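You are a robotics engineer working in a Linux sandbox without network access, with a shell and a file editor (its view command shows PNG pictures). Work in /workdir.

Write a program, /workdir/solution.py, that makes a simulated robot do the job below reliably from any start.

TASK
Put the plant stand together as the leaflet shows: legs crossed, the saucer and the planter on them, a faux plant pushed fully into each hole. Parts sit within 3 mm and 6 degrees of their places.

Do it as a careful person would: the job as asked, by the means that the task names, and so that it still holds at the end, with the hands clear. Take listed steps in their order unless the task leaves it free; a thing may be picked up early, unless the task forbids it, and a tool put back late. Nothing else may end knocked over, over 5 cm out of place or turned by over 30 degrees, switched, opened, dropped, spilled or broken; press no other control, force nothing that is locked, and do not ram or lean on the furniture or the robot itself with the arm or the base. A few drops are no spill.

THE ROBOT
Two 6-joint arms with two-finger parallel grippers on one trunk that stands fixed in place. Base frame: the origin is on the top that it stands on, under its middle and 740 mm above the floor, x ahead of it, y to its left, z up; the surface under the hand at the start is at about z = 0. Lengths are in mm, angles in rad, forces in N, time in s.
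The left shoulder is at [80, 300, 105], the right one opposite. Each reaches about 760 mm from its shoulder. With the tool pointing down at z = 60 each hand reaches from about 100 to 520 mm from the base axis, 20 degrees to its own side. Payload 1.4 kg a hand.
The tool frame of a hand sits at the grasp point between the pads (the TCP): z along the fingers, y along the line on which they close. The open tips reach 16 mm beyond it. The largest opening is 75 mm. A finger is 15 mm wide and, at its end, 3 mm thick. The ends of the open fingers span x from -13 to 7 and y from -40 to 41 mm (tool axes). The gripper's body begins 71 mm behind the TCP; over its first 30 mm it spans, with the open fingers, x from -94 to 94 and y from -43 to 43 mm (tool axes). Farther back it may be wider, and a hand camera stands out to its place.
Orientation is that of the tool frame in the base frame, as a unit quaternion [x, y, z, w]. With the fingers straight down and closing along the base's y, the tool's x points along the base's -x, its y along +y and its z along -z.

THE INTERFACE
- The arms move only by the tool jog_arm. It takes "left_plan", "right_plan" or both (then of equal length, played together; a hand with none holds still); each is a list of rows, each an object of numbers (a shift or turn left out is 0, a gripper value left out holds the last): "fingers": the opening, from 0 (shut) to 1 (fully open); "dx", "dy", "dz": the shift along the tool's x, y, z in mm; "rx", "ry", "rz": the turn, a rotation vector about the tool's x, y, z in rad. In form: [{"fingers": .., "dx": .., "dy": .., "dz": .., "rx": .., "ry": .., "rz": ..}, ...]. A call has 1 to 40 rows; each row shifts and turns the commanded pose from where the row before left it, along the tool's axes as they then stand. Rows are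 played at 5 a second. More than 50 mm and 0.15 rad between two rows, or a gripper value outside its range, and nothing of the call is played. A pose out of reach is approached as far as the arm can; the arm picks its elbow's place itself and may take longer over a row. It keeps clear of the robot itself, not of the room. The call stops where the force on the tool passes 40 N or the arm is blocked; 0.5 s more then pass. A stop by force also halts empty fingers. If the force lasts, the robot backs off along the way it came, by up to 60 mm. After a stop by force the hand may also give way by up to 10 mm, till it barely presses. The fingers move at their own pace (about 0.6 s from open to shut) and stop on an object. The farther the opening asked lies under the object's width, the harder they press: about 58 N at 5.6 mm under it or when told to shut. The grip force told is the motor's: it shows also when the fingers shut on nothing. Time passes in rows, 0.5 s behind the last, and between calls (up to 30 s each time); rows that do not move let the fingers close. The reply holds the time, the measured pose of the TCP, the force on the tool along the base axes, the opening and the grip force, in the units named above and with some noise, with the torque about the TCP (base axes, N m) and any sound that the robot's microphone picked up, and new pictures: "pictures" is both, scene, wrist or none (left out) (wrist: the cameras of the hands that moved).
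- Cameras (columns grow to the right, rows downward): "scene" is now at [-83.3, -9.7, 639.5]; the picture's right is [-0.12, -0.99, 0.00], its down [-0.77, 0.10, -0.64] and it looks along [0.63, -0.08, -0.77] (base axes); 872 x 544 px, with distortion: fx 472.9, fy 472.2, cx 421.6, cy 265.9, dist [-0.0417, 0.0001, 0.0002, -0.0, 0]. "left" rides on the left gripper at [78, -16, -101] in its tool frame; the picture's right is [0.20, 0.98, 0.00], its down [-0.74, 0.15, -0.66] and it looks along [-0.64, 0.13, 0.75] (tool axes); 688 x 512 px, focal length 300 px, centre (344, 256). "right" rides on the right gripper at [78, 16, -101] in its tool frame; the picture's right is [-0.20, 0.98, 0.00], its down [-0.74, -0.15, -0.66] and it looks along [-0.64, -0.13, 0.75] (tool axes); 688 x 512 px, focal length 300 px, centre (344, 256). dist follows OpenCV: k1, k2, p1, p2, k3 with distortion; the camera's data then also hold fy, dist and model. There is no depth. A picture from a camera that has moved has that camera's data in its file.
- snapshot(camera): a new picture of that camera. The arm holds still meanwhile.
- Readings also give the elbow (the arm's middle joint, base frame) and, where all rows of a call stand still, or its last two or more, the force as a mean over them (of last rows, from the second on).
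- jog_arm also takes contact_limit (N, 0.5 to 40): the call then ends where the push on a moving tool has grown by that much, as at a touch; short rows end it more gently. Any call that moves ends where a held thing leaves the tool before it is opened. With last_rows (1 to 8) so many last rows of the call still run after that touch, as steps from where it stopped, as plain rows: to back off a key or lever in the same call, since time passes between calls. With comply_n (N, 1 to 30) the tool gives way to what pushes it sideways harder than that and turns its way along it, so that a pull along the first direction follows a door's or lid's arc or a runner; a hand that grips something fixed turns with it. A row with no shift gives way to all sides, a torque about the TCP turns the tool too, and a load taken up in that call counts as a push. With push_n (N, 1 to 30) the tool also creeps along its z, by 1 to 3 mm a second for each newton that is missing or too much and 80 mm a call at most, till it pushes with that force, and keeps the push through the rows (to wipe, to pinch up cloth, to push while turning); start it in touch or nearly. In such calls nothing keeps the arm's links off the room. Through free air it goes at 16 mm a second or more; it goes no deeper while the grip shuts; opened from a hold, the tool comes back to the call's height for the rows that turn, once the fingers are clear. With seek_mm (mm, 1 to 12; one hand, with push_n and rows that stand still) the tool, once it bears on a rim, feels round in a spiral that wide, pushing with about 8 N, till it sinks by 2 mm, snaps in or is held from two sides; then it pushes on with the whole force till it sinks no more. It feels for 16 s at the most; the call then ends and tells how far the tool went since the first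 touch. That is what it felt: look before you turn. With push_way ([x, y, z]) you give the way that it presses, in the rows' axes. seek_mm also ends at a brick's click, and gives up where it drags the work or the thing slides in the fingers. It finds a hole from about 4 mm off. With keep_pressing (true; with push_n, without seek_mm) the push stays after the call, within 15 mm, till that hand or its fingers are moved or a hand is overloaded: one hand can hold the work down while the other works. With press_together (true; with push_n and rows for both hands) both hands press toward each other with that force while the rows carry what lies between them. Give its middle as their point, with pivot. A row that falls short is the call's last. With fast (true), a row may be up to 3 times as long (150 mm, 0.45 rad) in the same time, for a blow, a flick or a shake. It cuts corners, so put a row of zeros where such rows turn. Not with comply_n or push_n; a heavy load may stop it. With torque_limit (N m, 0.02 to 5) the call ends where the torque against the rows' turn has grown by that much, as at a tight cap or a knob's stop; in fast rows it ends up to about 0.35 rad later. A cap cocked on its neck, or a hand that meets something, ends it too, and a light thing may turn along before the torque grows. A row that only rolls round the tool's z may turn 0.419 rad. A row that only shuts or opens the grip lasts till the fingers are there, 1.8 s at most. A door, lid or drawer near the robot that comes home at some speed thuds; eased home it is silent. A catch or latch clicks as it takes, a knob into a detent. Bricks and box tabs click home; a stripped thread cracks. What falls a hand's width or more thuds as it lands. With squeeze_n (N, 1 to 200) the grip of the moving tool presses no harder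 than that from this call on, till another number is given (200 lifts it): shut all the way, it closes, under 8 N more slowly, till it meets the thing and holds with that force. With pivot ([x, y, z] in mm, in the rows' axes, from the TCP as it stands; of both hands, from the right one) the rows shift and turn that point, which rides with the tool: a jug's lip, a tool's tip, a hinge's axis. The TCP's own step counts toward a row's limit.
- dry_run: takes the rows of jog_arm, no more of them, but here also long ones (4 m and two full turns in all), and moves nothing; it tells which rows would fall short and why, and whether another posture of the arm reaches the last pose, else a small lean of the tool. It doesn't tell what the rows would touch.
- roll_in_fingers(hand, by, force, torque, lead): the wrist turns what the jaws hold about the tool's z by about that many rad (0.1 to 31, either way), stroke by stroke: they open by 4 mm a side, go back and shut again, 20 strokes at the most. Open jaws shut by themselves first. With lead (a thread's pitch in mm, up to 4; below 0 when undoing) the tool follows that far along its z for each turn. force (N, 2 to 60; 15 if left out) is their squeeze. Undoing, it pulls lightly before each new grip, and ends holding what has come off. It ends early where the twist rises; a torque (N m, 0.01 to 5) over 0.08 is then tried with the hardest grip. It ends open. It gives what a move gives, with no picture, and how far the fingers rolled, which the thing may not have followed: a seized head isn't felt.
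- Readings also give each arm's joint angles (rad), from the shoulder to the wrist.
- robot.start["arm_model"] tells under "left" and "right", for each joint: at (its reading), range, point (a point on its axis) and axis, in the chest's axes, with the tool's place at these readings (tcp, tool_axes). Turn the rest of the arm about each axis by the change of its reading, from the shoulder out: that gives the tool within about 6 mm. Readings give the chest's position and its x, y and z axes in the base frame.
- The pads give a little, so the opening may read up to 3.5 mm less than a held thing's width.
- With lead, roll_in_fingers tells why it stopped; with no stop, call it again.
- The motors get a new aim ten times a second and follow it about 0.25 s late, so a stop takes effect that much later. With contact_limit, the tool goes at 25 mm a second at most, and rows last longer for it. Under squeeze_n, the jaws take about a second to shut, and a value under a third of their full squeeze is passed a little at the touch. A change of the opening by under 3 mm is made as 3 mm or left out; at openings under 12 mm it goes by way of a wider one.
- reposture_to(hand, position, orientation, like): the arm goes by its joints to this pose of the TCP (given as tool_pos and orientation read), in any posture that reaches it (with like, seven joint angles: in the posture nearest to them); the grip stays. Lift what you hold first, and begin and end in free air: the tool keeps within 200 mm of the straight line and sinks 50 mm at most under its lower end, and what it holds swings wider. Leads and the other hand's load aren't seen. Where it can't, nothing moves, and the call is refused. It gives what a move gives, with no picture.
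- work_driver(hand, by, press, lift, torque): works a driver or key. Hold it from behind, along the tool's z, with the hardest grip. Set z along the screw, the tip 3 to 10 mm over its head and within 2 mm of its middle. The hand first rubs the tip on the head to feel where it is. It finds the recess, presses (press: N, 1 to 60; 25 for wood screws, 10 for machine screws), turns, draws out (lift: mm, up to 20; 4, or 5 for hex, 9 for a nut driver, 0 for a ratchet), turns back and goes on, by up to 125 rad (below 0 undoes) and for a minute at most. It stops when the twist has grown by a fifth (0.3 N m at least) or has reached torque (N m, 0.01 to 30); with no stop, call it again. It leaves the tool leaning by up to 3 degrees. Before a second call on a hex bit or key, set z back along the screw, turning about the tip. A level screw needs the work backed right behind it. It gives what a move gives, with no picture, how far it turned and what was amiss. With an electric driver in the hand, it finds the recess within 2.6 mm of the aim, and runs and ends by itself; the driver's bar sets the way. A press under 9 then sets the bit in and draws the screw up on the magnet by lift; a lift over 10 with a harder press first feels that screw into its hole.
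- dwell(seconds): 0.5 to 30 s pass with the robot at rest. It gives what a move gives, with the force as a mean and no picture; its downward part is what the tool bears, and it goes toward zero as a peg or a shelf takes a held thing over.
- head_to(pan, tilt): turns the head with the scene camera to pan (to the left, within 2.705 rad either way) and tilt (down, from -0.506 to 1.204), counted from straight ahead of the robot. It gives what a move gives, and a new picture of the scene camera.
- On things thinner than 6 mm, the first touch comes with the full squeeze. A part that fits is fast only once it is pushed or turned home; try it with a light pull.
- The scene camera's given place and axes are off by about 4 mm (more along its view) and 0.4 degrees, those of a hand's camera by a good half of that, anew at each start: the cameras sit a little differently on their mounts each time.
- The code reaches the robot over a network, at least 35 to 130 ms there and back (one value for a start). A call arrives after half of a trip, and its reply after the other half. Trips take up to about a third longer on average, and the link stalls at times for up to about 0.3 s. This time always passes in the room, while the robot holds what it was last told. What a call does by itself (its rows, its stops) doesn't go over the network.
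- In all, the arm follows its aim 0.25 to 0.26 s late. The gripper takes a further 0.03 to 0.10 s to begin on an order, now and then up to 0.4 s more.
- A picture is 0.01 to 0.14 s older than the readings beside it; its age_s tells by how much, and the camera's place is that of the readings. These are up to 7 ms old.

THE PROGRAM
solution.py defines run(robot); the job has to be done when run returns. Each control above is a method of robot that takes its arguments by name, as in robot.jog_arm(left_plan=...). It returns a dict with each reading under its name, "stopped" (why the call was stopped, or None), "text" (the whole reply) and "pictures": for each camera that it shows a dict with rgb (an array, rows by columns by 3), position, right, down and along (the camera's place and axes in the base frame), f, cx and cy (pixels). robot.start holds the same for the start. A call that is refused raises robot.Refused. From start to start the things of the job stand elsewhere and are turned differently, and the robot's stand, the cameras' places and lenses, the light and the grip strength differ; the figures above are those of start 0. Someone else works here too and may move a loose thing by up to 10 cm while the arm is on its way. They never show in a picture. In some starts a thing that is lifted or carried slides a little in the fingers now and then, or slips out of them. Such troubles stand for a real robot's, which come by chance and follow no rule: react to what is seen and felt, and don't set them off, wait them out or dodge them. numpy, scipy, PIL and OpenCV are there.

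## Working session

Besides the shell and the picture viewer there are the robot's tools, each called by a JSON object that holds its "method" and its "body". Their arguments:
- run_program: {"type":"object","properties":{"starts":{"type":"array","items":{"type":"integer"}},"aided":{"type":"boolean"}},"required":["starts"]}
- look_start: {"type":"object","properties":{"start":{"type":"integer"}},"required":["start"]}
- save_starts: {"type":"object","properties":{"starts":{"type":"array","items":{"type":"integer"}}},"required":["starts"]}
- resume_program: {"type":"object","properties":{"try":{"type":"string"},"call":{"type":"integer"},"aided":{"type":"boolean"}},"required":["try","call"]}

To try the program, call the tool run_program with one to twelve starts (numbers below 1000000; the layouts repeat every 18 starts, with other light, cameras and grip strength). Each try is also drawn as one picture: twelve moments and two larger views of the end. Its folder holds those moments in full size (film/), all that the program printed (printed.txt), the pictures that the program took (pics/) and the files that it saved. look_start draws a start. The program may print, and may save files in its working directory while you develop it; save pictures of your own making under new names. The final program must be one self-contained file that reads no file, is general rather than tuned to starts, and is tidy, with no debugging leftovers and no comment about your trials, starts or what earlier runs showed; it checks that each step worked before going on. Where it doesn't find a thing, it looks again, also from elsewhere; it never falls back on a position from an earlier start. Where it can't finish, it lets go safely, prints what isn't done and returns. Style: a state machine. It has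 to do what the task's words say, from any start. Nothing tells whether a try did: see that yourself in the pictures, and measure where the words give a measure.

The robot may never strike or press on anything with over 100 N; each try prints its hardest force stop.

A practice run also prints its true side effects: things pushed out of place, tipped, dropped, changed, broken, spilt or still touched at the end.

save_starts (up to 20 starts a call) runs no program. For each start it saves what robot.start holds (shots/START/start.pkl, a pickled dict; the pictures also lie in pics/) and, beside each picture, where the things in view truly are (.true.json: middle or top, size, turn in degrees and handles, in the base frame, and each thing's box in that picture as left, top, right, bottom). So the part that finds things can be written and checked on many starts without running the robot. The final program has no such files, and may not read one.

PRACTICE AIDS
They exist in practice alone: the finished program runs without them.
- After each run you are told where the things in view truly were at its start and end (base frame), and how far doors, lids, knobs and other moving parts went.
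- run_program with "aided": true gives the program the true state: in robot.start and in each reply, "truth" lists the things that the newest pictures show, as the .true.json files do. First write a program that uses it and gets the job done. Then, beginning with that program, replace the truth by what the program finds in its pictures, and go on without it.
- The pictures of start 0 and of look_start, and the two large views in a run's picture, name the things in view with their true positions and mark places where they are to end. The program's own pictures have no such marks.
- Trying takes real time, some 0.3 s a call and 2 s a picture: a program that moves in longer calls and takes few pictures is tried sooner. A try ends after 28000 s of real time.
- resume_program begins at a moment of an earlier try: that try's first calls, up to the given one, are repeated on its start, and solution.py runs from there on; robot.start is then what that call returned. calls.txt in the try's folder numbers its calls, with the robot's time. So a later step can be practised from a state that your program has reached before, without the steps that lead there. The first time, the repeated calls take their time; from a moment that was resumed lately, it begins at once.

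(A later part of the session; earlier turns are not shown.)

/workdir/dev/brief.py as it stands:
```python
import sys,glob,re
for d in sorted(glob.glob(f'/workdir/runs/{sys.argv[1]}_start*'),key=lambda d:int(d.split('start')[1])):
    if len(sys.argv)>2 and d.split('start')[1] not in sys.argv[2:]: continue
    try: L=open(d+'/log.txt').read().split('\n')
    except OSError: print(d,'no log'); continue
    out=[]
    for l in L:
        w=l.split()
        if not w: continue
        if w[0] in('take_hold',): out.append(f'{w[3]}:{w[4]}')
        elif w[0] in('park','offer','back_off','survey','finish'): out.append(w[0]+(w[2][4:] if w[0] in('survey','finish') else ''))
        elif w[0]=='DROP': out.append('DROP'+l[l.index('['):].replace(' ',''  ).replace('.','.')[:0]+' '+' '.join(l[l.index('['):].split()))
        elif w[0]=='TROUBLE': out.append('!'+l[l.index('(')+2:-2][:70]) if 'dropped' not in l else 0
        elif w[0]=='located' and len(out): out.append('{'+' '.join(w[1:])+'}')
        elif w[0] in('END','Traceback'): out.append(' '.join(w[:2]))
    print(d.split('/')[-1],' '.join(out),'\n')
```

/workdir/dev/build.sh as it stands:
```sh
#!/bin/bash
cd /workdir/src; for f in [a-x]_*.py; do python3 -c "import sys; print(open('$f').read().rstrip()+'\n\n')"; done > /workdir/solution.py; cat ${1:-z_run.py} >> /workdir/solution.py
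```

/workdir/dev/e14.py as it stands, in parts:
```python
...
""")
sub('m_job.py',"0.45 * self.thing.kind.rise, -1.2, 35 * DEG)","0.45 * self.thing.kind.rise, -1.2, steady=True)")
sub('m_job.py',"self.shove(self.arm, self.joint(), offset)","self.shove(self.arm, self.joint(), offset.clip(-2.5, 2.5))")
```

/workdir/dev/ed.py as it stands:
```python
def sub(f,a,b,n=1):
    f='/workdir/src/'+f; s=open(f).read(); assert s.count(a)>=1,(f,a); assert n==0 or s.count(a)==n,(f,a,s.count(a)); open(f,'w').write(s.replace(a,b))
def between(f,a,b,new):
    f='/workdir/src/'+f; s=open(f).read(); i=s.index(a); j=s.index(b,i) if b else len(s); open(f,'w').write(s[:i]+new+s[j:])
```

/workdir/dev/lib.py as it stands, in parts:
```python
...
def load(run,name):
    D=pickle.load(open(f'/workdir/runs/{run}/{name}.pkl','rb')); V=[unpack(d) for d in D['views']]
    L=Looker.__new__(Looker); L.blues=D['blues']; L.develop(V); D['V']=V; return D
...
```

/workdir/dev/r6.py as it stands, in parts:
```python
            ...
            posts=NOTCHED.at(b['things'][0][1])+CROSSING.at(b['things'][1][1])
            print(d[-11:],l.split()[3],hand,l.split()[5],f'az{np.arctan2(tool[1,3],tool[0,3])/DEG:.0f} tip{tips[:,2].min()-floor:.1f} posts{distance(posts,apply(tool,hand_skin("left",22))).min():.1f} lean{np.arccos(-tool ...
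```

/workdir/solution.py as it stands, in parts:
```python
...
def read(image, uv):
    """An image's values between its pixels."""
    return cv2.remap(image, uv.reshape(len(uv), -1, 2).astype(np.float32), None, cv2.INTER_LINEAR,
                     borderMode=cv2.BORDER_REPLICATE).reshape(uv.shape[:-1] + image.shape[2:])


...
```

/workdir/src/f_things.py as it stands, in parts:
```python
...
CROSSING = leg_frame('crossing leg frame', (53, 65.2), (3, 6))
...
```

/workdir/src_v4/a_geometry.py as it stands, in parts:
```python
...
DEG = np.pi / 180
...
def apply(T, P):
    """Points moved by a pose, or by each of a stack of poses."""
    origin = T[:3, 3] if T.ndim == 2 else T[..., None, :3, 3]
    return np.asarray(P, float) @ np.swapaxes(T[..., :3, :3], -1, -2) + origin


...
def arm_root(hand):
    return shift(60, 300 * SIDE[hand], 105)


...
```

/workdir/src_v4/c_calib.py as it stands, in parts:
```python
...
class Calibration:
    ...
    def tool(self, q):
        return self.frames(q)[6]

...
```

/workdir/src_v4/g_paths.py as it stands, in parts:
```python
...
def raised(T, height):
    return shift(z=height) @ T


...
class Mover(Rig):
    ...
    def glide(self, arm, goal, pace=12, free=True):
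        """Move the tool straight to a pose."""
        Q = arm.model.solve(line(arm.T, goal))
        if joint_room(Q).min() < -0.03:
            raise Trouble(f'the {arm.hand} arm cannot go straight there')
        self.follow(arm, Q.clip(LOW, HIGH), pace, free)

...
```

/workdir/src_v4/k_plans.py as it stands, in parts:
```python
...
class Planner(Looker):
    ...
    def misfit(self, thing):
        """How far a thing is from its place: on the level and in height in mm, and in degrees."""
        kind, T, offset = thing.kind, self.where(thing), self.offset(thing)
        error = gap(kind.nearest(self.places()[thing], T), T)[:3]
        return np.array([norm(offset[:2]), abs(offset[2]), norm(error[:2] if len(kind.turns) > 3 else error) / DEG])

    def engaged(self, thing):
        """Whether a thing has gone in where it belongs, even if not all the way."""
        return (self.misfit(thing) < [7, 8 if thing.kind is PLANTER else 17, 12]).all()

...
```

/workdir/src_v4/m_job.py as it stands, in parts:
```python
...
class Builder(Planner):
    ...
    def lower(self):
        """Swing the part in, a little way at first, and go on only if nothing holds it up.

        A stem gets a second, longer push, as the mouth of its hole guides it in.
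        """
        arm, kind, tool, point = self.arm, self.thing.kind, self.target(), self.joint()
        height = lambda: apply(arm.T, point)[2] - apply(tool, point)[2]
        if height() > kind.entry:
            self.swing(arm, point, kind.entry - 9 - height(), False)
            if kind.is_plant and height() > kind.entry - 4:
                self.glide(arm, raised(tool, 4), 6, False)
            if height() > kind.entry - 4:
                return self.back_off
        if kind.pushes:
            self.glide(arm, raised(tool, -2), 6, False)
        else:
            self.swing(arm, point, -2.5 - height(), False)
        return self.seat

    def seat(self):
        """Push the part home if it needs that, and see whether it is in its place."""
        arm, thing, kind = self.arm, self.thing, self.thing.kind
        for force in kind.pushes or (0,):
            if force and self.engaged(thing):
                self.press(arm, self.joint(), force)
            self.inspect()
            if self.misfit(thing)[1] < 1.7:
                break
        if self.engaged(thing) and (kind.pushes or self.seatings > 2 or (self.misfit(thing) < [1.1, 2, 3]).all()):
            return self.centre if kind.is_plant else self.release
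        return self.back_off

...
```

```bash
cd /workdir/dev; export OMP_NUM_THREADS=1 OPENBLAS_NUM_THREADS=1; cat > e2.py <<'EOF'
from ed import *
sub('m_job.py','''        """Swing the part in, a little way at first, and go on only if nothing holds it up.

        A stem gets a second, longer push, as the mouth of its hole guides it in.
        """''','''        """Bring the part in by stages, and go on only if nothing holds it up.

        A stem that is held up at first is pushed on, as the mouth of its hole guides it in.
        """''')
sub('m_job.py','''            if kind.is_plant and height() > kind.entry - 4:
                self.glide(arm, raised(tool, 4), 6, False)
            if height() > kind.entry - 4:
                return self.back_off
''','''            if height() > kind.entry - 4 and not kind.is_plant:
                return self.back_off
            if height() > kind.catch - 4:
                self.glide(arm, raised(tool, 4.5), 6, False)
            if height() > kind.catch - 3:
                return self.back_off
''')
sub('m_job.py','''        if self.engaged(thing) and (kind.pushes or self.seatings > 2 or (self.misfit(thing) < [1.1, 2, 3]).all()):
''','''        near = (self.misfit(thing) < ([2.5, 4, 6] if kind.pushes else [1.1, 2, 3])).all()
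        if self.engaged(thing) and (near or kind.is_plant or self.seatings > 2):
''')
EOF
python e2.py; ./build.sh; time python sim.py "range(18)" 2>&1 | tail -22
```

```text
The plant stand is put together.
8 cact:R 90/0 c9.3 | PARK[125. -38.] | cros:L 60/60 c0.1 | sauc:L 10/10 c1.1 | plan:L 20/20 c1.0 | succ1:R 140/16 c5.7 | OFFER[-99. -64. 177.] t70 | succ1:L 20/90 c5.7 | succ2:R 20/20 c1.0 | cact:R 50/39 c2.0 16s
The plant stand is put together.
9 cact:R 70/20 c9.7 | PARK[115. -39.] | cros:R 40/40 c0.1 | sauc:R 10/10 c1.1 | plan:R 30/30 c1.1 | succ1:L 40/40 c1.6 | succ2:R 20/20 c0.8 | cact:R 50/39 c2.1 14s
approach: no free way for the right arm
The plant stand is put together.
10 cros:L 50/50 c0.1 | sauc:L 10/10 c1.1 | plan:L 20/20 c1.0 | succ1:R 160/32 | succ1:R 170/4 c5.3 | OFFER[-29. -57. 220.] t84 | succ1:L 20/65 c5.3 | succ2:R 30/30 c1.1 | cact:R 60/30 c2.0 21s
The plant stand is put together.
11 cros:R 50/50 c0.1 | sauc:R 20/20 c0.9 | plan:L 30/30 c1.1 | succ1:L 30/30 c1.0 | succ2:R 20/20 c0.9 | cact:R 80/14 c2.6 10s
The plant stand is put together.
12 cact:L 80/10 c9.6 | PARK[ 118. -123.] | cros:L 60/60 c0.1 | sauc:L 10/10 c1.1 | plan:L 20/20 c1.0 | succ1:L 30/30 c1.0 | succ2:R 30/30 c1.0 | cact:R 60/29 c3.4 14s
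The plant stand is put together.
13 cact:L 90/0 c9.3 | PARK[-44. 139.] | cros:L 60/60 c0.1 | sauc:L 10/10 c1.1 | plan:L 20/20 c1.0 | succ1:L 20/20 c0.9 | succ2:R 30/30 c1.0 | cact:L 50/39 c2.1 13s
The plant stand is put together.
14 cros:L 60/60 c0.1 | sauc:L 10/10 c1.1 | plan:L 20/20 c1.0 | succ1:L 20/20 c0.9 | succ2:R 30/30 c1.0 | cact:R 100/14 c4.1 10s
The plant stand is put together.
15 cact:L 90/10 c9.9 | PARK[ 19. 184.] | cros:R 50/50 c0.1 | sauc:L 10/10 c0.8 | plan:L 30/30 c1.1 | succ1:L 20/20 c0.9 | succ2:R 30/30 c1.0 | cact:L 90/2 c2.7 13s
approach: no free way for the left arm
The plant stand is put together.
16 cact:R 90/0 c9.4 | PARK[-188.   18.] | cros:L 50/50 c0.1 | sauc:L 10/10 c1.1 | plan:L 20/20 c1.0 | succ1:L 20/20 c0.9 | succ2:R 30/30 c1.0 | cact:L 50/40 | cact:L 70/20 c2.6 20s
The plant stand is put together.
17 cact:L 90/0 c9.3 | PARK[  84. -134.] | cros:L 60/60 c0.1 | sauc:L 10/10 c1.1 | plan:L 20/20 c1.0 | succ1:L 30/30 c1.0 | succ2:R 30/30 c1.0 | cact:R 140/51 c6.4 | OFFER[  29. -253.  149.] t84 | cact:L 30/58 c6.4 18s
real	4m11.536s
user	4m8.507s
sys	0m1.610s
```

```bash
cd /workdir/dev; ./build.sh ../dev/logrun.py; python -c "import ast;ast.parse(open('/workdir/solution.py').read())"; df -h /workdir | tail -1
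```

```text
/dev/vda        252G   20G   62G  25% /
```

{"method": "run_program", "body": {"starts": [59,60,61,62,63,64,65,66,67,68], "aided": false}}

```text
start 59: the program ran to its end; ended at 1207 s after 583 calls; force stops 0; side effects: none; picture: runs/029_start59/film.png
truly, at the start (base frame, mm): crossing leg frame middle [428.0, 3.0, 69.0], turned 0.0 degrees; gilt saucer middle [247.0, 374.0, 14.0], turned -134.0 degrees; white planter middle [442.0, 472.0, 47.0], turned 41.0 degrees; faux cactus middle [480.0, 236.0, 21.0], turned -106.0 degrees; faux succulent middle [133.0, -9.0, 28.0], turned -122.0 degrees; faux succulent middle [118.0, -88.0, 29.0], turned 88.0 degrees; notched leg frame middle [368.0, 203.0, 69.0], turned -90.0 degrees; planter project board middle [368.0, 203.0, 15.0], turned -90.0 degrees; plant stand leaflet middle [638.0, 462.0, 133.0], turned -90.0 degrees
truly, at the end (base frame, mm): crossing leg frame middle [368.0, 202.0, 69.0], turned 1.0 degrees; gilt saucer middle [368.0, 202.0, 80.0], turned -176.0 degrees; white planter middle [368.0, 202.0, 117.0], turned 31.0 degrees; faux cactus middle [396.0, 203.0, 171.0], turned 137.0 degrees; faux succulent middle [354.0, 227.0, 151.0], turned -7.0 degrees; faux succulent middle [354.0, 178.0, 151.0], turned 26.0 degrees; notched leg frame middle [368.0, 203.0, 69.0], turned -89.0 degrees; planter project board middle [368.0, 203.0, 15.0], turned -90.0 degrees
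approach: the cactus is not where it was
align: the notched leg frame is not where it was
The plant stand is put together.

start 60: the program ran to its end; ended at 778 s after 366 calls; force stops 0; side effects: none; picture: runs/029_start60/film.png
truly, at the start (base frame, mm): crossing leg frame middle [428.0, -97.0, 69.0], turned 0.0 degrees; gilt saucer middle [289.0, 321.0, 14.0], turned 72.0 degrees; white planter middle [457.0, 216.0, 47.0], turned 101.0 degrees; faux cactus middle [357.0, -16.0, 21.0], turned 115.0 degrees; faux succulent middle [145.0, -206.0, 29.0], turned 110.0 degrees; faux succulent middle [165.0, -80.0, 29.0], turned 83.0 degrees; notched leg frame middle [368.0, 103.0, 69.0], turned -90.0 degrees; planter project board middle [368.0, 103.0, 15.0], turned -90.0 degrees; plant stand leaflet middle [647.0, 291.0, 133.0], turned -89.0 degrees
truly, at the end (base frame, mm): crossing leg frame middle [368.0, 103.0, 69.0], turned 0.0 degrees; gilt saucer middle [368.0, 102.0, 80.0], turned 89.0 degrees; white planter middle [368.0, 103.0, 117.0], turned 31.0 degrees; faux cactus middle [396.0, 104.0, 171.0], turned -148.0 degrees; faux succulent middle [354.0, 127.0, 151.0], turned -174.0 degrees; faux succulent middle [355.0, 79.0, 151.0], turned 124.0 degrees; notched leg frame middle [368.0, 103.0, 69.0], turned -90.0 degrees; planter project board middle [368.0, 103.0, 15.0], turned -90.0 degrees; plant stand leaflet middle [647.0, 291.0, 133.0], turned -89.0 degrees
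approach: the saucer has moved
offer: the right arm was stopped: stopped in row 5 (right hand): the held thing left the tool; the commanded pose is now the measured one
The plant stand is put together.

start 61: the program ran to its end; ended at 960 s after 430 calls; force stops 0; side effects: none; picture: runs/029_start61/film.png
truly, at the start (base frame, mm): crossing leg frame middle [428.0, -297.0, 69.0], turned 0.0 degrees; gilt saucer middle [278.0, 107.0, 14.0], turned 38.0 degrees; white planter middle [448.0, 118.0, 47.0], turned -90.0 degrees; faux cactus middle [319.0, -98.0, 21.0], turned 36.0 degrees; faux succulent middle [225.0, -324.0, 35.0], turned 83.0 degrees; notched leg frame middle [368.0, -97.0, 69.0], turned -90.0 degrees; planter project board middle [368.0, -97.0, 15.0], turned -90.0 degrees; plant stand leaflet middle [649.0, 178.0, 133.0], turned -91.0 degrees
truly, at the end (base frame, mm): crossing leg frame middle [368.0, -97.0, 69.0], turned 0.0 degrees; gilt saucer middle [368.0, -98.0, 80.0], turned 50.0 degrees; white planter middle [369.0, -98.0, 117.0], turned -90.0 degrees; faux cactus middle [397.0, -98.0, 171.0], turned 88.0 degrees; faux succulent middle [355.0, -122.0, 151.0], turned -169.0 degrees; faux succulent middle [355.0, -73.0, 151.0], turned 14.0 degrees; notched leg frame middle [368.0, -97.0, 69.0], turned -90.0 degrees; planter project board middle [368.0, -97.0, 15.0], turned -90.0 degrees
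approach: the cactus is not where it was
park: the succulent is not where it was
The plant stand is put together.

start 62: the program ran to its end; ended at 815 s after 386 calls; force stops 0; side effects: none; picture: runs/029_start62/film.png
truly, at the start (base frame, mm): crossing leg frame middle [378.0, -147.0, 69.0], turned 0.0 degrees; gilt saucer middle [238.0, 228.0, 14.0], turned -90.0 degrees; white planter middle [398.0, 268.0, 47.0], turned -90.0 degrees; faux cactus middle [220.0, 94.0, 21.0], turned 54.0 degrees; faux succulent middle [148.0, -178.0, 27.0], turned 50.0 degrees; faux succulent middle [221.0, -253.0, 29.0], turned 91.0 degrees; plant stand leaflet middle [594.0, 285.0, 133.0], turned -90.0 degrees; notched leg frame middle [318.0, 53.0, 69.0], turned -90.0 degrees; planter project board middle [318.0, 53.0, 15.0], turned -90.0 degrees
truly, at the end (base frame, mm): crossing leg frame middle [318.0, 53.0, 69.0], turned 0.0 degrees; gilt saucer middle [318.0, 53.0, 80.0], turned -166.0 degrees; white planter middle [318.0, 53.0, 117.0], turned -93.0 degrees; faux cactus middle [346.0, 51.0, 171.0], turned 18.0 degrees; faux succulent middle [306.0, 77.0, 151.0], turned 119.0 degrees; faux succulent middle [303.0, 29.0, 151.0], turned 85.0 degrees; notched leg frame middle [318.0, 53.0, 69.0], turned -90.0 degrees; plant stand leaflet middle [594.0, 285.0, 133.0], turned -90.0 degrees; planter project board middle [318.0, 53.0, 15.0], turned -90.0 degrees
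The plant stand is put together.

start 63: the program ran to its end; ended at 867 s after 423 calls; force stops 0; side effects: none; picture: runs/029_start63/film.png
truly, at the start (base frame, mm): crossing leg frame middle [428.0, -297.0, 69.0], turned 0.0 degrees; gilt saucer middle [266.0, 83.0, 14.0], turned 128.0 degrees; white planter middle [423.0, 108.0, 47.0], turned 178.0 degrees; faux cactus middle [485.0, -30.0, 21.0], turned -109.0 degrees; faux succulent middle [150.0, -445.0, 29.0], turned 3.0 degrees; faux succulent middle [184.0, -279.0, 29.0], turned -130.0 degrees; notched leg frame middle [368.0, -97.0, 69.0], turned -90.0 degrees; planter project board middle [368.0, -97.0, 15.0], turned -90.0 degrees; plant stand leaflet middle [638.0, 162.0, 133.0], turned -90.0 degrees
truly, at the end (base frame, mm): crossing leg frame middle [368.0, -97.0, 69.0], turned 0.0 degrees; gilt saucer middle [368.0, -98.0, 80.0], turned 128.0 degrees; white planter middle [369.0, -99.0, 117.0], turned 148.0 degrees; faux cactus middle [397.0, -100.0, 171.0], turned 38.0 degrees; faux succulent middle [354.0, -122.0, 151.0], turned 168.0 degrees; faux succulent middle [355.0, -74.0, 151.0], turned -77.0 degrees; notched leg frame middle [368.0, -98.0, 69.0], turned -90.0 degrees; planter project board middle [368.0, -97.0, 15.0], turned -90.0 degrees
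seat: the cactus is not where it was
The plant stand is put together.

start 64: the program ran to its end; ended at 741 s after 363 calls; force stops 0; side effects: none; picture: runs/029_start64/film.png
truly, at the start (base frame, mm): crossing leg frame middle [428.0, -97.0, 69.0], turned 0.0 degrees; gilt saucer middle [288.0, 278.0, 14.0], turned -90.0 degrees; white planter middle [452.0, 378.0, 47.0], turned 36.0 degrees; faux cactus middle [511.0, 55.0, 21.0], turned -24.0 degrees; faux succulent middle [69.0, -93.0, 28.0], turned 105.0 degrees; faux succulent middle [243.0, -143.0, 35.0], turned -53.0 degrees; notched leg frame middle [368.0, 103.0, 69.0], turned -90.0 degrees; planter project board middle [368.0, 103.0, 15.0], turned -90.0 degrees; plant stand leaflet middle [638.0, 362.0, 133.0], turned -90.0 degrees
truly, at the end (base frame, mm): crossing leg frame middle [367.0, 103.0, 69.0], turned 0.0 degrees; gilt saucer middle [367.0, 102.0, 80.0], turned -132.0 degrees; white planter middle [367.0, 103.0, 117.0], turned 32.0 degrees; faux cactus middle [395.0, 103.0, 171.0], turned 175.0 degrees; faux succulent middle [352.0, 127.0, 151.0], turned -1.0 degrees; faux succulent middle [354.0, 78.0, 151.0], turned 5.0 degrees; notched leg frame middle [368.0, 103.0, 69.0], turned -90.0 degrees; planter project board middle [368.0, 103.0, 15.0], turned -90.0 degrees; plant stand leaflet middle [638.0, 362.0, 133.0], turned -90.0 degrees
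approach: no free way for the right arm
The plant stand is put together.

start 65: the program ran to its end; ended at 763 s after 374 calls; force stops 0; side effects: none; picture: runs/029_start65/film.png
truly, at the start (base frame, mm): crossing leg frame middle [428.0, -197.0, 69.0], turned 0.0 degrees; gilt saucer middle [248.0, 176.0, 14.0], turned 81.0 degrees; white planter middle [448.0, 218.0, 47.0], turned -90.0 degrees; faux cactus middle [472.0, -14.0, 21.0], turned 23.0 degrees; faux succulent middle [123.0, -174.0, 29.0], turned 106.0 degrees; faux succulent middle [243.0, -381.0, 29.0], turned 49.0 degrees; plant stand leaflet middle [644.0, 209.0, 133.0], turned -92.0 degrees; notched leg frame middle [368.0, 3.0, 69.0], turned -90.0 degrees; planter project board middle [368.0, 3.0, 15.0], turned -90.0 degrees
truly, at the end (base frame, mm): crossing leg frame middle [368.0, 3.0, 69.0], turned 0.0 degrees; gilt saucer middle [368.0, 3.0, 80.0], turned 49.0 degrees; white planter middle [368.0, 2.0, 117.0], turned -90.0 degrees; faux cactus middle [396.0, 3.0, 171.0], turned 126.0 degrees; faux succulent middle [354.0, 26.0, 151.0], turned 176.0 degrees; faux succulent middle [354.0, -22.0, 151.0], turned -166.0 degrees; notched leg frame middle [368.0, 3.0, 69.0], turned -90.0 degrees; planter project board middle [368.0, 3.0, 15.0], turned -90.0 degrees
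The plant stand is put together.

start 66: the program ran to its end; ended at 658 s after 306 calls; force stops 0; side effects: none; picture: runs/029_start66/film.png
truly, at the start (base frame, mm): crossing leg frame middle [428.0, -97.0, 69.0], turned 0.0 degrees; gilt saucer middle [259.0, 291.0, 14.0], turned 15.0 degrees; white planter middle [448.0, 335.0, 47.0], turned 113.0 degrees; faux cactus middle [404.0, -35.0, 21.0], turned -121.0 degrees; faux succulent middle [271.0, -267.0, 29.0], turned 58.0 degrees; faux succulent middle [119.0, -106.0, 29.0], turned 144.0 degrees; notched leg frame middle [368.0, 103.0, 69.0], turned -90.0 degrees; planter project board middle [368.0, 103.0, 15.0], turned -90.0 degrees; plant stand leaflet middle [650.0, 356.0, 133.0], turned -90.0 degrees
truly, at the end (base frame, mm): crossing leg frame middle [368.0, 104.0, 69.0], turned 0.0 degrees; gilt saucer middle [367.0, 103.0, 80.0], turned 46.0 degrees; white planter middle [367.0, 104.0, 117.0], turned 30.0 degrees; faux cactus middle [395.0, 104.0, 171.0], turned -121.0 degrees; faux succulent middle [353.0, 79.0, 151.0], turned 161.0 degrees; faux succulent middle [353.0, 128.0, 151.0], turned -129.0 degrees; notched leg frame middle [368.0, 104.0, 69.0], turned -90.0 degrees; planter project board middle [368.0, 103.0, 15.0], turned -90.0 degrees; plant stand leaflet middle [650.0, 356.0, 133.0], turned -90.0 degrees
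The plant stand is put together.

start 67: the program ran to its end; ended at 721 s after 354 calls; force stops 0; side effects: none; picture: runs/029_start67/film.png
truly, at the start (base frame, mm): crossing leg frame middle [428.0, -97.0, 69.0], turned 0.0 degrees; gilt saucer middle [289.0, 354.0, 14.0], turned 75.0 degrees; white planter middle [433.0, 331.0, 47.0], turned 89.0 degrees; faux cactus middle [307.0, 108.0, 21.0], turned -16.0 degrees; faux succulent middle [144.0, -159.0, 29.0], turned -74.0 degrees; faux succulent middle [110.0, -73.0, 29.0], turned -101.0 degrees; notched leg frame middle [368.0, 103.0, 69.0], turned -90.0 degrees; planter project board middle [368.0, 103.0, 15.0], turned -90.0 degrees; plant stand leaflet middle [642.0, 348.0, 133.0], turned -91.0 degrees
truly, at the end (base frame, mm): crossing leg frame middle [368.0, 103.0, 69.0], turned 0.0 degrees; gilt saucer middle [368.0, 102.0, 80.0], turned -1.0 degrees; white planter middle [367.0, 102.0, 117.0], turned 30.0 degrees; faux cactus middle [396.0, 103.0, 171.0], turned 168.0 degrees; faux succulent middle [353.0, 127.0, 151.0], turned -3.0 degrees; faux succulent middle [354.0, 78.0, 151.0], turned 179.0 degrees; notched leg frame middle [368.0, 103.0, 69.0], turned -90.0 degrees; planter project board middle [368.0, 103.0, 15.0], turned -90.0 degrees; plant stand leaflet middle [642.0, 348.0, 133.0], turned -91.0 degrees
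The plant stand is put together.

start 68: the program ran to its end; ended at 1072 s after 518 calls; force stops 0; side effects: none; picture: runs/029_start68/film.png
truly, at the start (base frame, mm): crossing leg frame middle [428.0, -97.0, 69.0], turned 0.0 degrees; gilt saucer middle [271.0, 289.0, 14.0], turned -109.0 degrees; white planter middle [448.0, 359.0, 47.0], turned -118.0 degrees; faux cactus middle [417.0, 15.0, 21.0], turned 120.0 degrees; faux succulent middle [255.0, -285.0, 29.0], turned 53.0 degrees; faux succulent middle [178.0, -167.0, 29.0], turned -23.0 degrees; notched leg frame middle [368.0, 103.0, 69.0], turned -90.0 degrees; planter project board middle [368.0, 103.0, 15.0], turned -90.0 degrees; plant stand leaflet middle [646.0, 402.0, 133.0], turned -91.0 degrees
truly, at the end (base frame, mm): crossing leg frame middle [367.0, 103.0, 69.0], turned 0.0 degrees; gilt saucer middle [366.0, 104.0, 80.0], turned -152.0 degrees; white planter middle [367.0, 103.0, 117.0], turned 147.0 degrees; faux cactus middle [395.0, 102.0, 171.0], turned 43.0 degrees; faux succulent middle [352.0, 80.0, 151.0], turned -40.0 degrees; faux succulent middle [354.0, 129.0, 151.0], turned 4.0 degrees; notched leg frame middle [367.0, 103.0, 69.0], turned -90.0 degrees; planter project board middle [368.0, 103.0, 15.0], turned -90.0 degrees
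park: the succulent is not where it was
offer: the left arm was stopped: stopped in row 9 (left hand): the held thing left the tool; the commanded pose is now the measured one
The plant stand is put together.
```

```bash
cd /workdir/dev; python brief.py 029; sed -n 1,90p ../runs/029_start59/log.txt | cut -c1-220
```

```text
029_start59 !the cactus is not where it was survey50 {cact [59.9 95. 14.5] t90} cact:l park cros:l back_off !the notched leg frame is not where it was survey136 {notc [73.8 -0.5 8. ] t90} park notc:l park notc:l back_off back_off cros:l sauc:l plan:l back_off back_off back_off succ:r offer succ:l succ:r cact:l finish580 END 1206.7 

029_start60 cros:l !the saucer has moved sauc:l back_off back_off back_off plan:l back_off succ:l succ:r cact:r offer !the right arm was stopped: stopped in row 5 (right hand): the held thi survey302 {cact [ -26.5 -135.4 14.9] t90} cact:r finish363 END 778.2 

029_start61 !the cactus is not where it was survey46 {cact [-67.8 70.2 14.5] t90} cros:r sauc:r back_off plan:l back_off succ:r park !the succulent is not where it was survey233 {succ [-35. 142.5 27.4] t168} succ:r offer succ:l succ:r cact:l offer cact:r finish427 END 959.8 

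029_start62 cact:l park cros:l sauc:l plan:l back_off succ:r offer succ:l succ:r cact:l finish383 END 815.3 

029_start63 cros:r !the cactus is not where it was survey79 {cact [114.3 60.7 14.4] t89} cact:l park sauc:r plan:r back_off succ:l succ:r cact:r finish420 END 867.2 

029_start64 cros:r sauc:l plan:l back_off !no free way for the right arm succ:r succ:r offer succ:l cact:r finish360 END 741.1 

029_start65 cros:r cact:r park cros:l sauc:r plan:l back_off succ:l succ:r cact:r finish371 END 762.5 

029_start66 cros:r sauc:l plan:l succ:l succ:r cact:r finish303 END 658.1 

029_start67 cact:l park cros:l sauc:l plan:l succ:l succ:r cact:r finish351 END 721.0 

029_start68 cact:l park cros:l sauc:l plan:l back_off succ:l succ:r park !the succulent is not where it was survey282 {succ [ -45.6 -187.7 25.6] t130} succ:l offer !the left arm was stopped: stopped in row 9 (left hand): the held thing survey326 {succ [ -7.7 -247.9 27.8] t167} plan:l back_off succ:l offer succ:r cact:l finish515 END 1071.7 

start 0s call0
learn 9s call4
  located notc [ 0.2  0.3 62.4] t0 | cros [  60.2 -199.7   62.4] t0 | sauc [-120.8  171.2    7.9] t1 | plan [ 73.8 268.8  40.7] t0 | succ [-249.7 -290.8   23.5] t1 | succ [-234.4 -211.6   21.7] t167 | cact [111.8  33.3  
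choose 130s call44
approach 130s call44 cact l w75.0 
  look0 call48 ls 95 0 23 73 0 0 -- 
  TROUBLE Trouble('the cactus is not where it was')
recover 164s call48 cact l w48.0 
choose 170s call50 cact l w48.0 
survey 170s call50 cact l w48.0 
  look1 call69 lllsrrrss 93 95 79 79 0 0 -- 
  located cact [59.9 95.  14.5] t90
choose 223s call69 cact l w75.0 [100.1 149.5  89.9]
approach 223s call69 cact l w75.0 
  look2 call73 ls 91 64 48 84 29 0 86 cact [59.5 94.9 14.4] t89.4
  look3 call76 ls 92 29 44 76 0 0 85 cact [59.9 94.8 14.3] t89.4
  settle [ 0.   0.  -0.3  1.5 -2.9 -1.5] 1 [ 1.2  0.4 -0.4 -0.3 -0.2 -0.2]
  settle [ 0.4 -0.3 -0.3 -0.2 -1.8  0.8] 3 [-0.  -0.2  0.1 -0.   0.7  0.4]
take_hold 246s call81 cact l w48.0 
decide 252s call83 cact l w28.0 
  look4 call85 ls 93 0 42 69 0 0 74 cact [61.1 93.5 35.7] t89.1
park 253s call85 cact l w28.0 
  settle [ 0.1 -0.1 -0.4  1.9 -1.   0.9] 0 [ 0.1 -0.1 -0.4  1.9 -1.   0.9]
  look5 call93 ls 89 0 54 84 29 0 82 cact [ 54.7 156.9  14.3] t89.1
choose 273s call93 cact l w41.0 [159.3 149.7  89.1]
approach 273s call93 cros l w41.0 
  look6 call97 ls 95 84 8 0 0 0 56 cros [  60.9 -199.7   62.3] t0.1
  look7 call100 ls 95 85 14 0 0 0 43 cros [  60.5 -199.7   62.2] t0.1
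  settle [ 0.  -0.4  0.6  2.9  2.5  2.5] 1 [-0.4  1.  -0.9 -0.8 -0.5  0.9]
  settle [ 0.   0.3  0.1  0.2  1.1 -3.7] 4 [-0.5  0.1 -0.1 -0.3 -0.1  0.8]
take_hold 294s call106 cros l w41.0 
decide 298s call108 cros l w15.4 
  look8 call110 ls 95 85 9 0 29 0 58 cros [  57.7 -196.    81.3] t1.2
carry 299s call110 cros l w15.4 
  look9 call114 lrs 93 89 73 67 0 0 79 cros [ -7.3   1.1 146.9] t5.1 | notc [ 0.3  0.4 62.6] t0.1
align 317s call115 cros l w15.3 [ 1.1 38.4  3. ]
  look10 call117 lrs 91 89 69 68 0 0 69 cros [ -0.2   1.7 101.1] t2.9 | notc [ 0.4 -0.  62.5] t0.2
  settle [ 0.3  0.1 -0.4  0.7 -1.9 -3.9] 8 [ 0.2 -0.5  0.1  0.6  0.8 -0.2]
  look11 call127 lrs 87 88 65 67 0 0 68 cros [ 0.4 -0.5 97.4] t2.4 | notc [ 0.2 -0.5 62.5] t0.2
lower 330s call127 cros l w15.3 [ 0.2 34.9  2.4]
back_off 336s call129 cros l w15.3 [ 5.6 12.2  1.6]
align 346s call131 cros l w15.3 [ 6.1 33.   5.3]
  look12 call133 lrs -- 90 57 79 0 0 80 cros [ 6.3 -1.1 95.5] t5.5
  TROUBLE Trouble('the notched leg frame is not where it was')
recover 346s call133 cros l w15.3 
choose 356s call136 cros l w15.3 
survey 356s call136 cros l w15.3 
  look13 call147 rrrss -- 91 82 75 29 82 86 
  located notc [73.8 -0.5  8. ] t90
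choose 387s call147 cros l w15.3 [129.3 206.6   6.4]
decide 387s call147 cros l w15.3 
  look14 call149 l?s 92 89 72 78 0 0 73 cros [-18.8 128.2 268.2] t2.3
park 393s call149 cros l w15.3 
  settle [-0.3  0.5 -0.1  0.7 -0.5 -1.7] 0 [-0.3  0.5 -0.1  0.7 -0.5 -1.7]
  look15 call157 ls 92 85 52 71 0 0 73 cros [  73.1 -196.9   62.6] t0.5
choose 414s call157 cros l w28.3 [210.1   0.1  69.3]
approach 414s call157 notc l w28.3 
  look16 call161 ls 82 80 31 70 0 0 0 notc [76.5 -1.   7.5] t90.2
  look17 call164 ls 80 63 31 71 0 0 0 notc [76.4 -0.6  7.5] t90.2
  settle [ 1.1  1.5  0.2 -4.7  1.6 -5.3] 3 [ 0.5  0.4 -0.1  0.   0.3  0.7]
  settle [ 0.9  1.1  0.1 -4.2  2.3 -4.1] 2 [ 0.3  0.1 -0.1  0.5  0.2  0.3]
take_hold 437s call170 notc l w40.3 
decide 442s call172 notc l w15.2 
  look18 call174 ls 92 59 31 70 0 0 0 notc [78.3 -2.3 33.9] t90.0
park 443s call174 notc l w15.2 
  settle [ 0.1  0.6  0.2 -2.5 -1.   0.2] 0 [ 0.1  0.6  0.2 -2.5 -1.   0.2]
  look19 call182 ls 92 67 68 81 29 0 74 notc [-223.9  363.2    3. ] t90.9
choose 469s call182 notc l w28.2 [426.6  59.5  95.3]
approach 469s call182 notc l w28.2 
  look20 call186 ls 93 67 75 78 29 0 71 notc [-224.6  363.1    2.9] t90.3
  look21 call189 ls 93 67 71 77 29 0 76 notc [-225.   363.3    3.1] t90.2
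  settle [-0.4 -0.1  0.1 -1.   0.4 -1.1] 1 [-0.2 -0.  -0.2 -0.2 -0.3 -0.9]
  settle [-0.1 -0.1 -0.1  1.3  1.1  0.5] 2 [-0.2  0.3  0.3  0.3  0.5  0.1]
take_hold 485s call193 notc l w40.2 
decide 490s call195 notc l w15.2 
  look22 call197 ls 87 67 69 86 21 0 76 notc [-222.8  365.9   26.7] t90.1
carry 491s call197 notc l w15.2 
  look23 call202 lrs 82 85 80 68 47 0 79 notc [  1.2  -2.2 153.6] t0.3
align 512s call203 notc l w15.2 [ 0.4 27.   5.4]
  look24 call205 lrs 90 92 78 73 47 0 80 notc [-0.1 -0.6 89.6] t5.1
  settle [-1.9 -1.9 -0.3  2.  -2.4  7.6] 3 [-0.1 -0.4 -0.1  0.2 -0.1 -1.5]
  look25 call210 lrs 90 92 78 74 47 0 81 notc [ 1.2 -2.5 98.5] t7.6
lower 519s call210 notc l w15.2 [ 2.7 36.   7.6]
seat 525s call212 notc l w15.2 [1.2 0.7 0.7]
  look26 call214 lrs 94 89 76 77 47 0 80 notc [ 0.7 -1.  62.8] t0.8
back_off 526s call214 notc l w15.2 [1.2 0.3 0.8]
align 528s call215 notc l w15.2 [1.7 3.1 0.4]
  look27 call217 lrs 94 91 76 76 47 0 79 notc [ 1.3 -1.1 65.1] t0.4
  settle [-0.8 -1.2 -0.1 -0.6  0.3  2.3] 8 [-1.  -0.8  0.1  0.8  1.7 -1.7]
  look28 call227 lrs 91 92 78 74 47 0 82 notc [ 0.4 -2.4 69.1] t0.2
```

View /workdir/runs/029_start59/film.png

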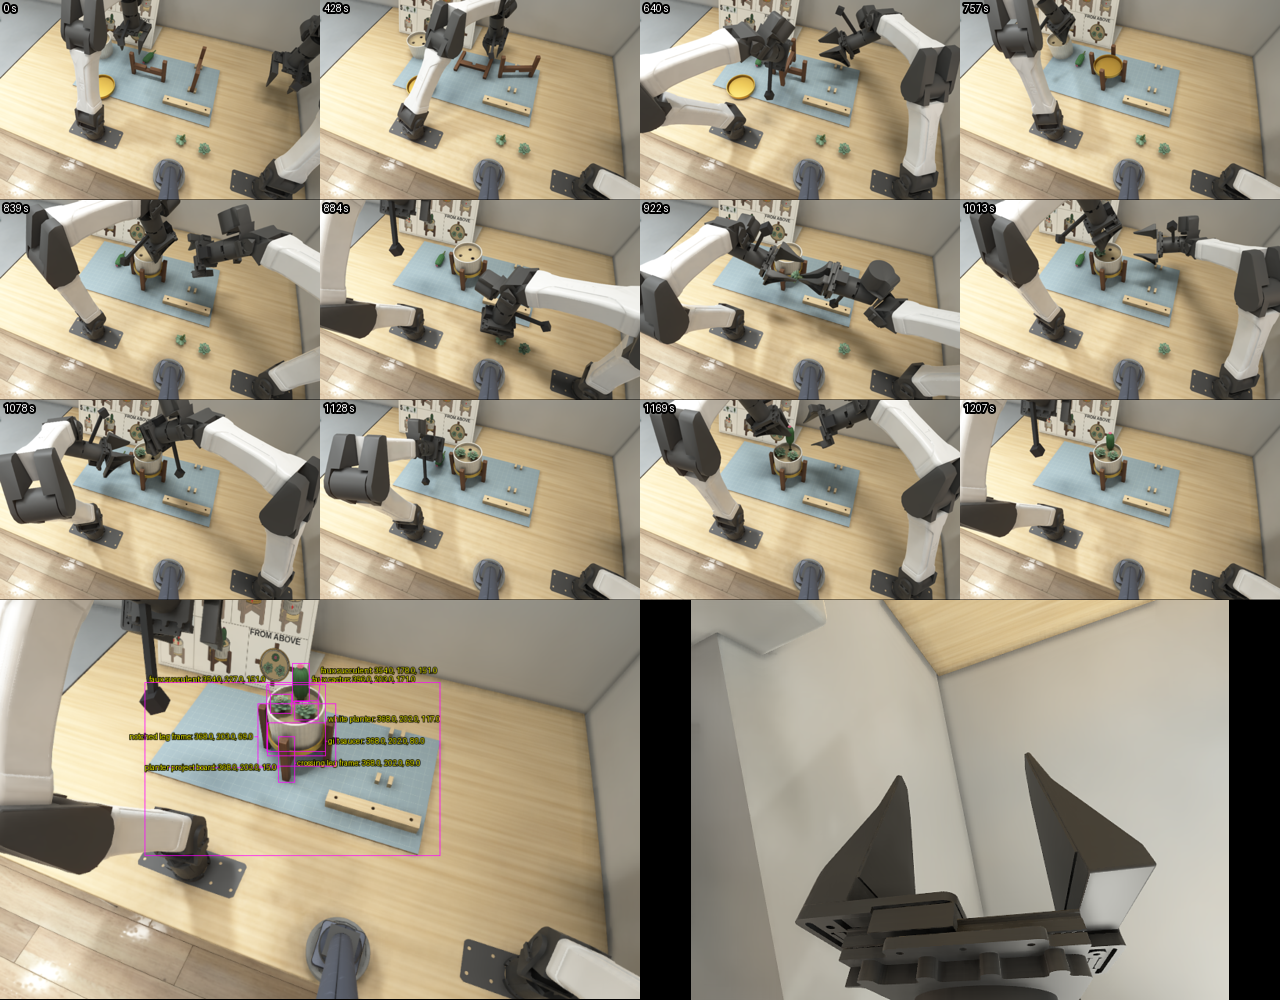

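```bash
cd /workdir/dev; export OMP_NUM_THREADS=1 OPENBLAS_NUM_THREADS=1; cat > r7.py <<'EOF'
from lib import *
for d in sorted(glob.glob('/workdir/runs/0%s_start*'%(sys.argv[1] if len(sys.argv)>1 else '2[6789]'))):
    L=open(d+'/log.txt').read().split('\n')
    for i,l in enumerate(L):
        if l.startswith('lower') and l.split()[3]=='cros':
            n=int(L[i-1].split()[0][4:]); b=pickle.load(open(f'{d}/look{n+1:03d}.pkl','rb'))
            look=L[i-1]; hand=l.split()[4]
            a=pickle.load(open(f'{d}/look{n:03d}.pkl','rb')); tool=a['tools'][hand=='r']
            import re
            v=[np.array(x.split(),float) for x in re.findall(r'(?<!err)\[([^\]]*)\]',look)]
            root=(a['base']@arm_root('left' if hand=='l' else 'right'))[:3,3]
            T=b['things'][1][1]; N=b['things'][0][1]
            print(d[-11:],hand,'root',root.round(),f'lean{np.arccos(-tool[2,2])/DEG:.0f}','mid',(v[0]-v[1]).round(1),l[l.index('['):],'->',L[i+1].split()[0],L[i+1][L[i+1].index('['):],(apply(T,CROSSING.joint)-apply(N,CROSSING.joint)).round(1))
EOF
python r7.py; sed -n 1,60p ../src/c_calib.py | head -5; grep -n "def arm_root" -B14 -A22 ../src/a_geometry.py
```

```text
026_start36 r root [-307. -301.  102.] lean50 mid [ 0.2  0.1 32.9] [ 0.2 33.2  1.6] -> seat [1.4 0.4 0.7] [-1.4  0.   0.3]
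026_start37 l root [-311.  200.  104.] lean69 mid [-0.3  0.  34.4] [ 0.4 34.4  3.1] -> seat [0.7 0.6 0.6] [ 0.1 -0.7  0.4]
026_start38 l root [-305.  197.  105.] lean61 mid [-0.4 -0.8 34.9] [ 0.9 34.8  3.2] -> seat [0.8 0.7 0.3] [ 0.1 -1.2  0.9]
026_start39 r root [-314. -403.  105.] lean60 mid [-0.2  0.3 34.2] [ 0.4 34.4  2.1] -> seat [0.8 0.4 0.5] [-0.   0.6  0.1]
026_start40 l root [-307.  198.  102.] lean52 mid [-0.1 -1.  34.2] [ 1.  34.3  2.8] -> seat [0.6 0.4 0.5] [0.9 0.1 0.4]
026_start41 r root [-301. -500.  101.] lean49 mid [-0.8  0.1 34.4] [ 0.8 34.6  1.4] -> back_off [ 0.9 23.7  0.5] [ 1.  -0.1 41.1]
026_start41 r root [-301. -500.  101.] lean49 mid [-0.6  0.5 34.5] [ 0.8 34.7  1.6] -> back_off [ 0.9 21.4  0.9] [-1.   1.3 36. ]
026_start41 r root [-301. -500.  101.] lean49 mid [-0.4  0.3 35.9] [ 0.5 36.2  1.8] -> back_off [ 0.9 21.2  1. ] [ 0.   0.6 39.2]
026_start41 r root [-301. -500.  101.] lean49 mid [-0.5 -0.3 36.5] [ 0.6 36.9  1.5] -> seat [1.4 1.3 0.4] [-0.2 -1.7  0.7]
026_start42 l root [-315.  200.  100.] lean62 mid [ 0.2  0.4 34.4] [ 0.4 34.4  2.5] -> seat [1.2 0.3 0.3] [-0.5  1.   0.2]
026_start43 r root [-309. -204.   94.] lean41 mid [ 0.   0.9 34.2] [ 0.9 34.5  2.1] -> seat [0.5 0.7 0.6] [-0.1 -0.3  0.1]
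026_start44 r root [-257. -347.   99.] lean61 mid [-0.3  0.6 35.5] [ 0.7 35.7  1.7] -> seat [0.7 0.6 0.6] [-1.1  0.2  0.6]
026_start45 r root [-314. -198.   99.] lean42 mid [ 0.3  0.6 35.4] [ 0.7 35.7  2.5] -> seat [1.1 0.1 0.2] [ 1.1 -1.1 -0.3]
027_start40 l root [-307.  198.  102.] lean52 mid [-0.2 -0.7 35.4] [ 0.8 35.5  2.5] -> seat [0.8 0.1 0.6] [-1.5 -1.2 -0.1]
027_start46 r root [-306. -401.  102.] lean61 mid [-0.9  0.3 35.7] [ 0.9 35.8  2.3] -> back_off [ 1.1 21.9  0.5] [-0.5  0.3 38.2]
027_start46 r root [-306. -401.  102.] lean61 mid [ 0.5 -0.1 35.3] [ 0.6 35.5  2.6] -> seat [0.2 0.7 0.3] [-0.5 -0.2  0.3]
027_start47 r root [-311. -294.  108.] lean52 mid [ 0.1 -0.5 34.3] [ 0.5 34.4  2.4] -> seat [1.7 0.6 0.6] [-2.   0.   0.5]
027_start48 r root [-309. -405.   99.] lean59 mid [ 0.8  0.3 34.5] [ 0.9 34.8  2.8] -> seat [0.1 0.1 0.4] [ 0.4 -0.2 -0.1]
027_start49 l root [-313.  200.  100.] lean61 mid [-0.1  0.1 34.8] [ 0.2 34.8  2.7] -> seat [1.5 0.4 0.4] [-0.6  1.   0.5]
027_start50 l root [-307.  189.  103.] lean63 mid [ 0.7 -0.5 36.1] [ 0.8 35.9  1.9] -> seat [0.7 0.  0.3] [ 0.4 -0.5  0.2]
027_start51 r root [-300. -353.  108.] lean51 mid [ 0.3  0.  35.4] [ 0.3 35.8  1.6] -> seat [ 3.6 14.   1.7] [ 1.2 -2.3 12.9]
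027_start52 l root [-303.  193.  104.] lean51 mid [-0.1 -0.1 35.6] [ 0.1 35.6  2.7] -> seat [0.7 0.1 0.3] [-0.4  0.1  0.4]
027_start53 l root [-311.  199.   95.] lean61 mid [-0.2 -0.8 34.6] [ 0.8 34.2  2.6] -> seat [1.2 0.3 0.2] [-1.3 -0.2  0.9]
027_start54 r root [-303. -296.   95.] lean51 mid [-0.2  0.7 32.8] [ 0.7 33.   2.4] -> seat [0.7 0.8 0.2] [-0.1  0.5  0.4]
028_start47 r root [-311. -294.  108.] lean51 mid [-0.5  0.3 34.5] [ 0.4 34.5  1.9] -> seat [ 8.6 11.2  2.6] [ 9.6  0.6 11.2]
028_start47 l root [-314.  306.  111.] lean42 mid [ 1.  -0.7 36.9] [ 1.1 36.8  2.6] -> seat [1.  0.1 0.5] [ 0.5 -0.   0.1]
028_start48 r root [-309. -405.   99.] lean61 mid [ 0.1  0.2 35.6] [ 0.3 35.8  2.1] -> seat [0.8 0.1 0.5] [-0.7  0.1 -0. ]
028_start50 l root [-307.  189.  103.] lean62 mid [-0.1  0.  34.9] [ 0.2 34.7  3.2] -> seat [2.2 0.4 1. ] [ 2.  -0.1  0.5]
028_start52 l root [-303.  193.  104.] lean53 mid [ 0.5  0.  34.1] [ 0.5 34.1  3.2] -> seat [0.6 0.3 0.2] [ 0.8 -0.3  0.5]
028_start55 l root [-308.  196.   96.] lean61 mid [-0.5 -0.2 33.1] [ 0.6 33.   2.3] -> seat [0.4 0.4 0.4] [-0.4 -0.4  0.6]
028_start56 l root [-312.  196.  106.] lean61 mid [-0.4 -0.6 34.2] [ 0.6 34.   2.3] -> seat [1.1 0.4 0.7] [1.3 0.1 0.6]
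028_start57 r root [-303. -403.  104.] lean61 mid [-0.4  0.4 34.4] [ 0.6 34.6  2.1] -> back_off [ 0.2 21.3  0.6] [-0.5  1.2 35.8]
028_start57 r root [-303. -403.  104.] lean61 mid [-0.5  0.3 35.7] [ 0.6 35.9  2.3] -> seat [1.1 0.5 0.3] [-0.3  0.2  0.2]
028_start58 l root [-304.  195.   98.] lean58 mid [-0.4  0.2 33.4] [ 0.5 33.3  2.7] -> seat [0.8 0.1 0.6] [-0.3  0.2  0.2]
029_start59 l root [-304.   90.   99.] lean46 mid [ 0.2  0.  34.9] [ 0.2 34.9  2.4] -> back_off [ 5.6 12.2  1.6] [ 7.5 -1.3 33.2]
029_start59 l root [-304.   90.   99.] lean42 mid [ 0.3 -0.2 32.1] [ 0.4 32.2  2. ] -> seat [0.2 0.  0.3] [-0.1  0.1 -0.3]
029_start60 l root [-308.  203.  105.] lean60 mid [-0.2 -1.  34.2] [ 1.  34.   2.3] -> seat [1.2 0.  0.4] [1.1 0.5 0.1]
029_start61 r root [-307. -205.  104.] lean42 mid [ 0.5 -0.1 34. ] [ 0.5 34.3  2.2] -> seat [0.7 0.1 0.2] [ 0.  -0.3 -0.4]
029_start62 l root [-258.  249.  102.] lean59 mid [-0.7 -0.4 34.4] [ 0.8 34.1  3.3] -> seat [0.6 0.4 0.4] [ 0.1 -0.2  0.7]
029_start63 r root [-308. -197.  108.] lean42 mid [ 0.1 -0.3 34.1] [ 0.3 34.5  2.6] -> seat [0.6 0.1 0.1] [-0.2 -0.4 -0.6]
029_start63 r root [-308. -197.  108.] lean41 mid [ 0.7 -0.1 34.8] [ 0.7 35.1  2.1] -> seat [0.2 0.  0.2] [ 0.   0.5 -0.2]
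029_start64 r root [-311. -402.  102.] lean60 mid [-0.1  0.1 34.6] [ 0.1 34.8  1.9] -> seat [0.4 0.1 0.4] [-0.5  0.   0. ]
029_start65 r root [-313. -300.  103.] lean52 mid [-0.1  0.5 34. ] [ 0.5 34.   2.3] -> seat [0.4 0.  0.2] [ 0.7 -0.2 -0.1]
029_start66 r root [-311. -401.  101.] lean61 mid [-0.1 -0.6 32.7] [ 0.5 33.   2. ] -> seat [0.4 0.2 0.4] [-0.9  0.6  0.1]
029_start67 l root [-307.  194.   97.] lean61 mid [ 0.   0.2 33.7] [ 0.2 33.8  3.2] -> seat [0.5 0.3 0.3] [ 0.1 -0.3  0.3]
029_start68 l root [-309.  199.   99.] lean65 mid [ 0.7 -0.4 34.6] [ 0.8 34.4  2.6] -> seat [0.9 0.7 0.4] [-1.5 -0.5  1. ]
# ---------------------------------------------------------------- calibration

class Calibration:
    """Where the tool truly is. Learned from the hand camera's poses on the grid.

104-# ---------------------------------------------------------------- kinematics
105-# Joints: yaw, shoulder, elbow, wrist pitch, wrist yaw, roll. At zero the upper arm stands
106-# upright and the tool points down. Positions count from the arm's own first joint.
107-# The elbow's range ends a little before the arm is stretched straight.
108-
109-SIDE = {'left': 1.0, 'right': -1.0}
110-LOW = np.array([-2.55, -1.535, -1.27, -3.106, -1.535, -2.059])
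111-HIGH = np.array([2.55, 2.059, 1.483, -0.035, 1.535, 2.059])
112-AXES = (2, 1, 1, 1, 0, 2)
113-DOWN = pose(np.diag([-1.0, 1.0, -1.0]))
114-LINKS = np.array([shift(), shift(20), shift(z=264), shift(245, 0, 60), shift(z=-74), shift(),
115-                  DOWN @ shift(44, 0, 166.3)])
116-
117-
118:def arm_root(hand):
119-    return shift(60, 300 * SIDE[hand], 105)
120-
121-
122-def chain(q, links=LINKS):
123-    """The frames of the six links and of the tool, for one posture or a stack of them."""
124-    frames, T = [], links[0]
125-    for i, axis in enumerate(AXES):
126-        frames.append(T @ turn(axis, q[..., i]))
127-        T = frames[-1] @ links[i + 1]
128-    return frames + [T]
129-
130-
131-def inverse_kinematics(T):
132-    """The posture for a tool pose of the ideal arm; stretched out where it is too far."""
133-    wrist = T @ inv(LINKS[6])
134-    x, y, z = np.moveaxis(wrist[..., :3, 3], -1, 0)
135-    yaw = np.arctan2(y, x)
136-    M = turn(2, -yaw) @ wrist
137-    pitch = np.arctan2(M[..., 0, 2], M[..., 2, 2])
138-    r, z = np.hypot(x, y) - 20 + 74 * np.sin(pitch), z + 74 * np.cos(pitch)
139-    span = np.hypot(r, z)
140-    shoulder = np.arctan2(r, z) - np.arccos(np.clip((264**2 + span**2 - 245**2 - 60**2) / (528 * span), -1, 1))
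```

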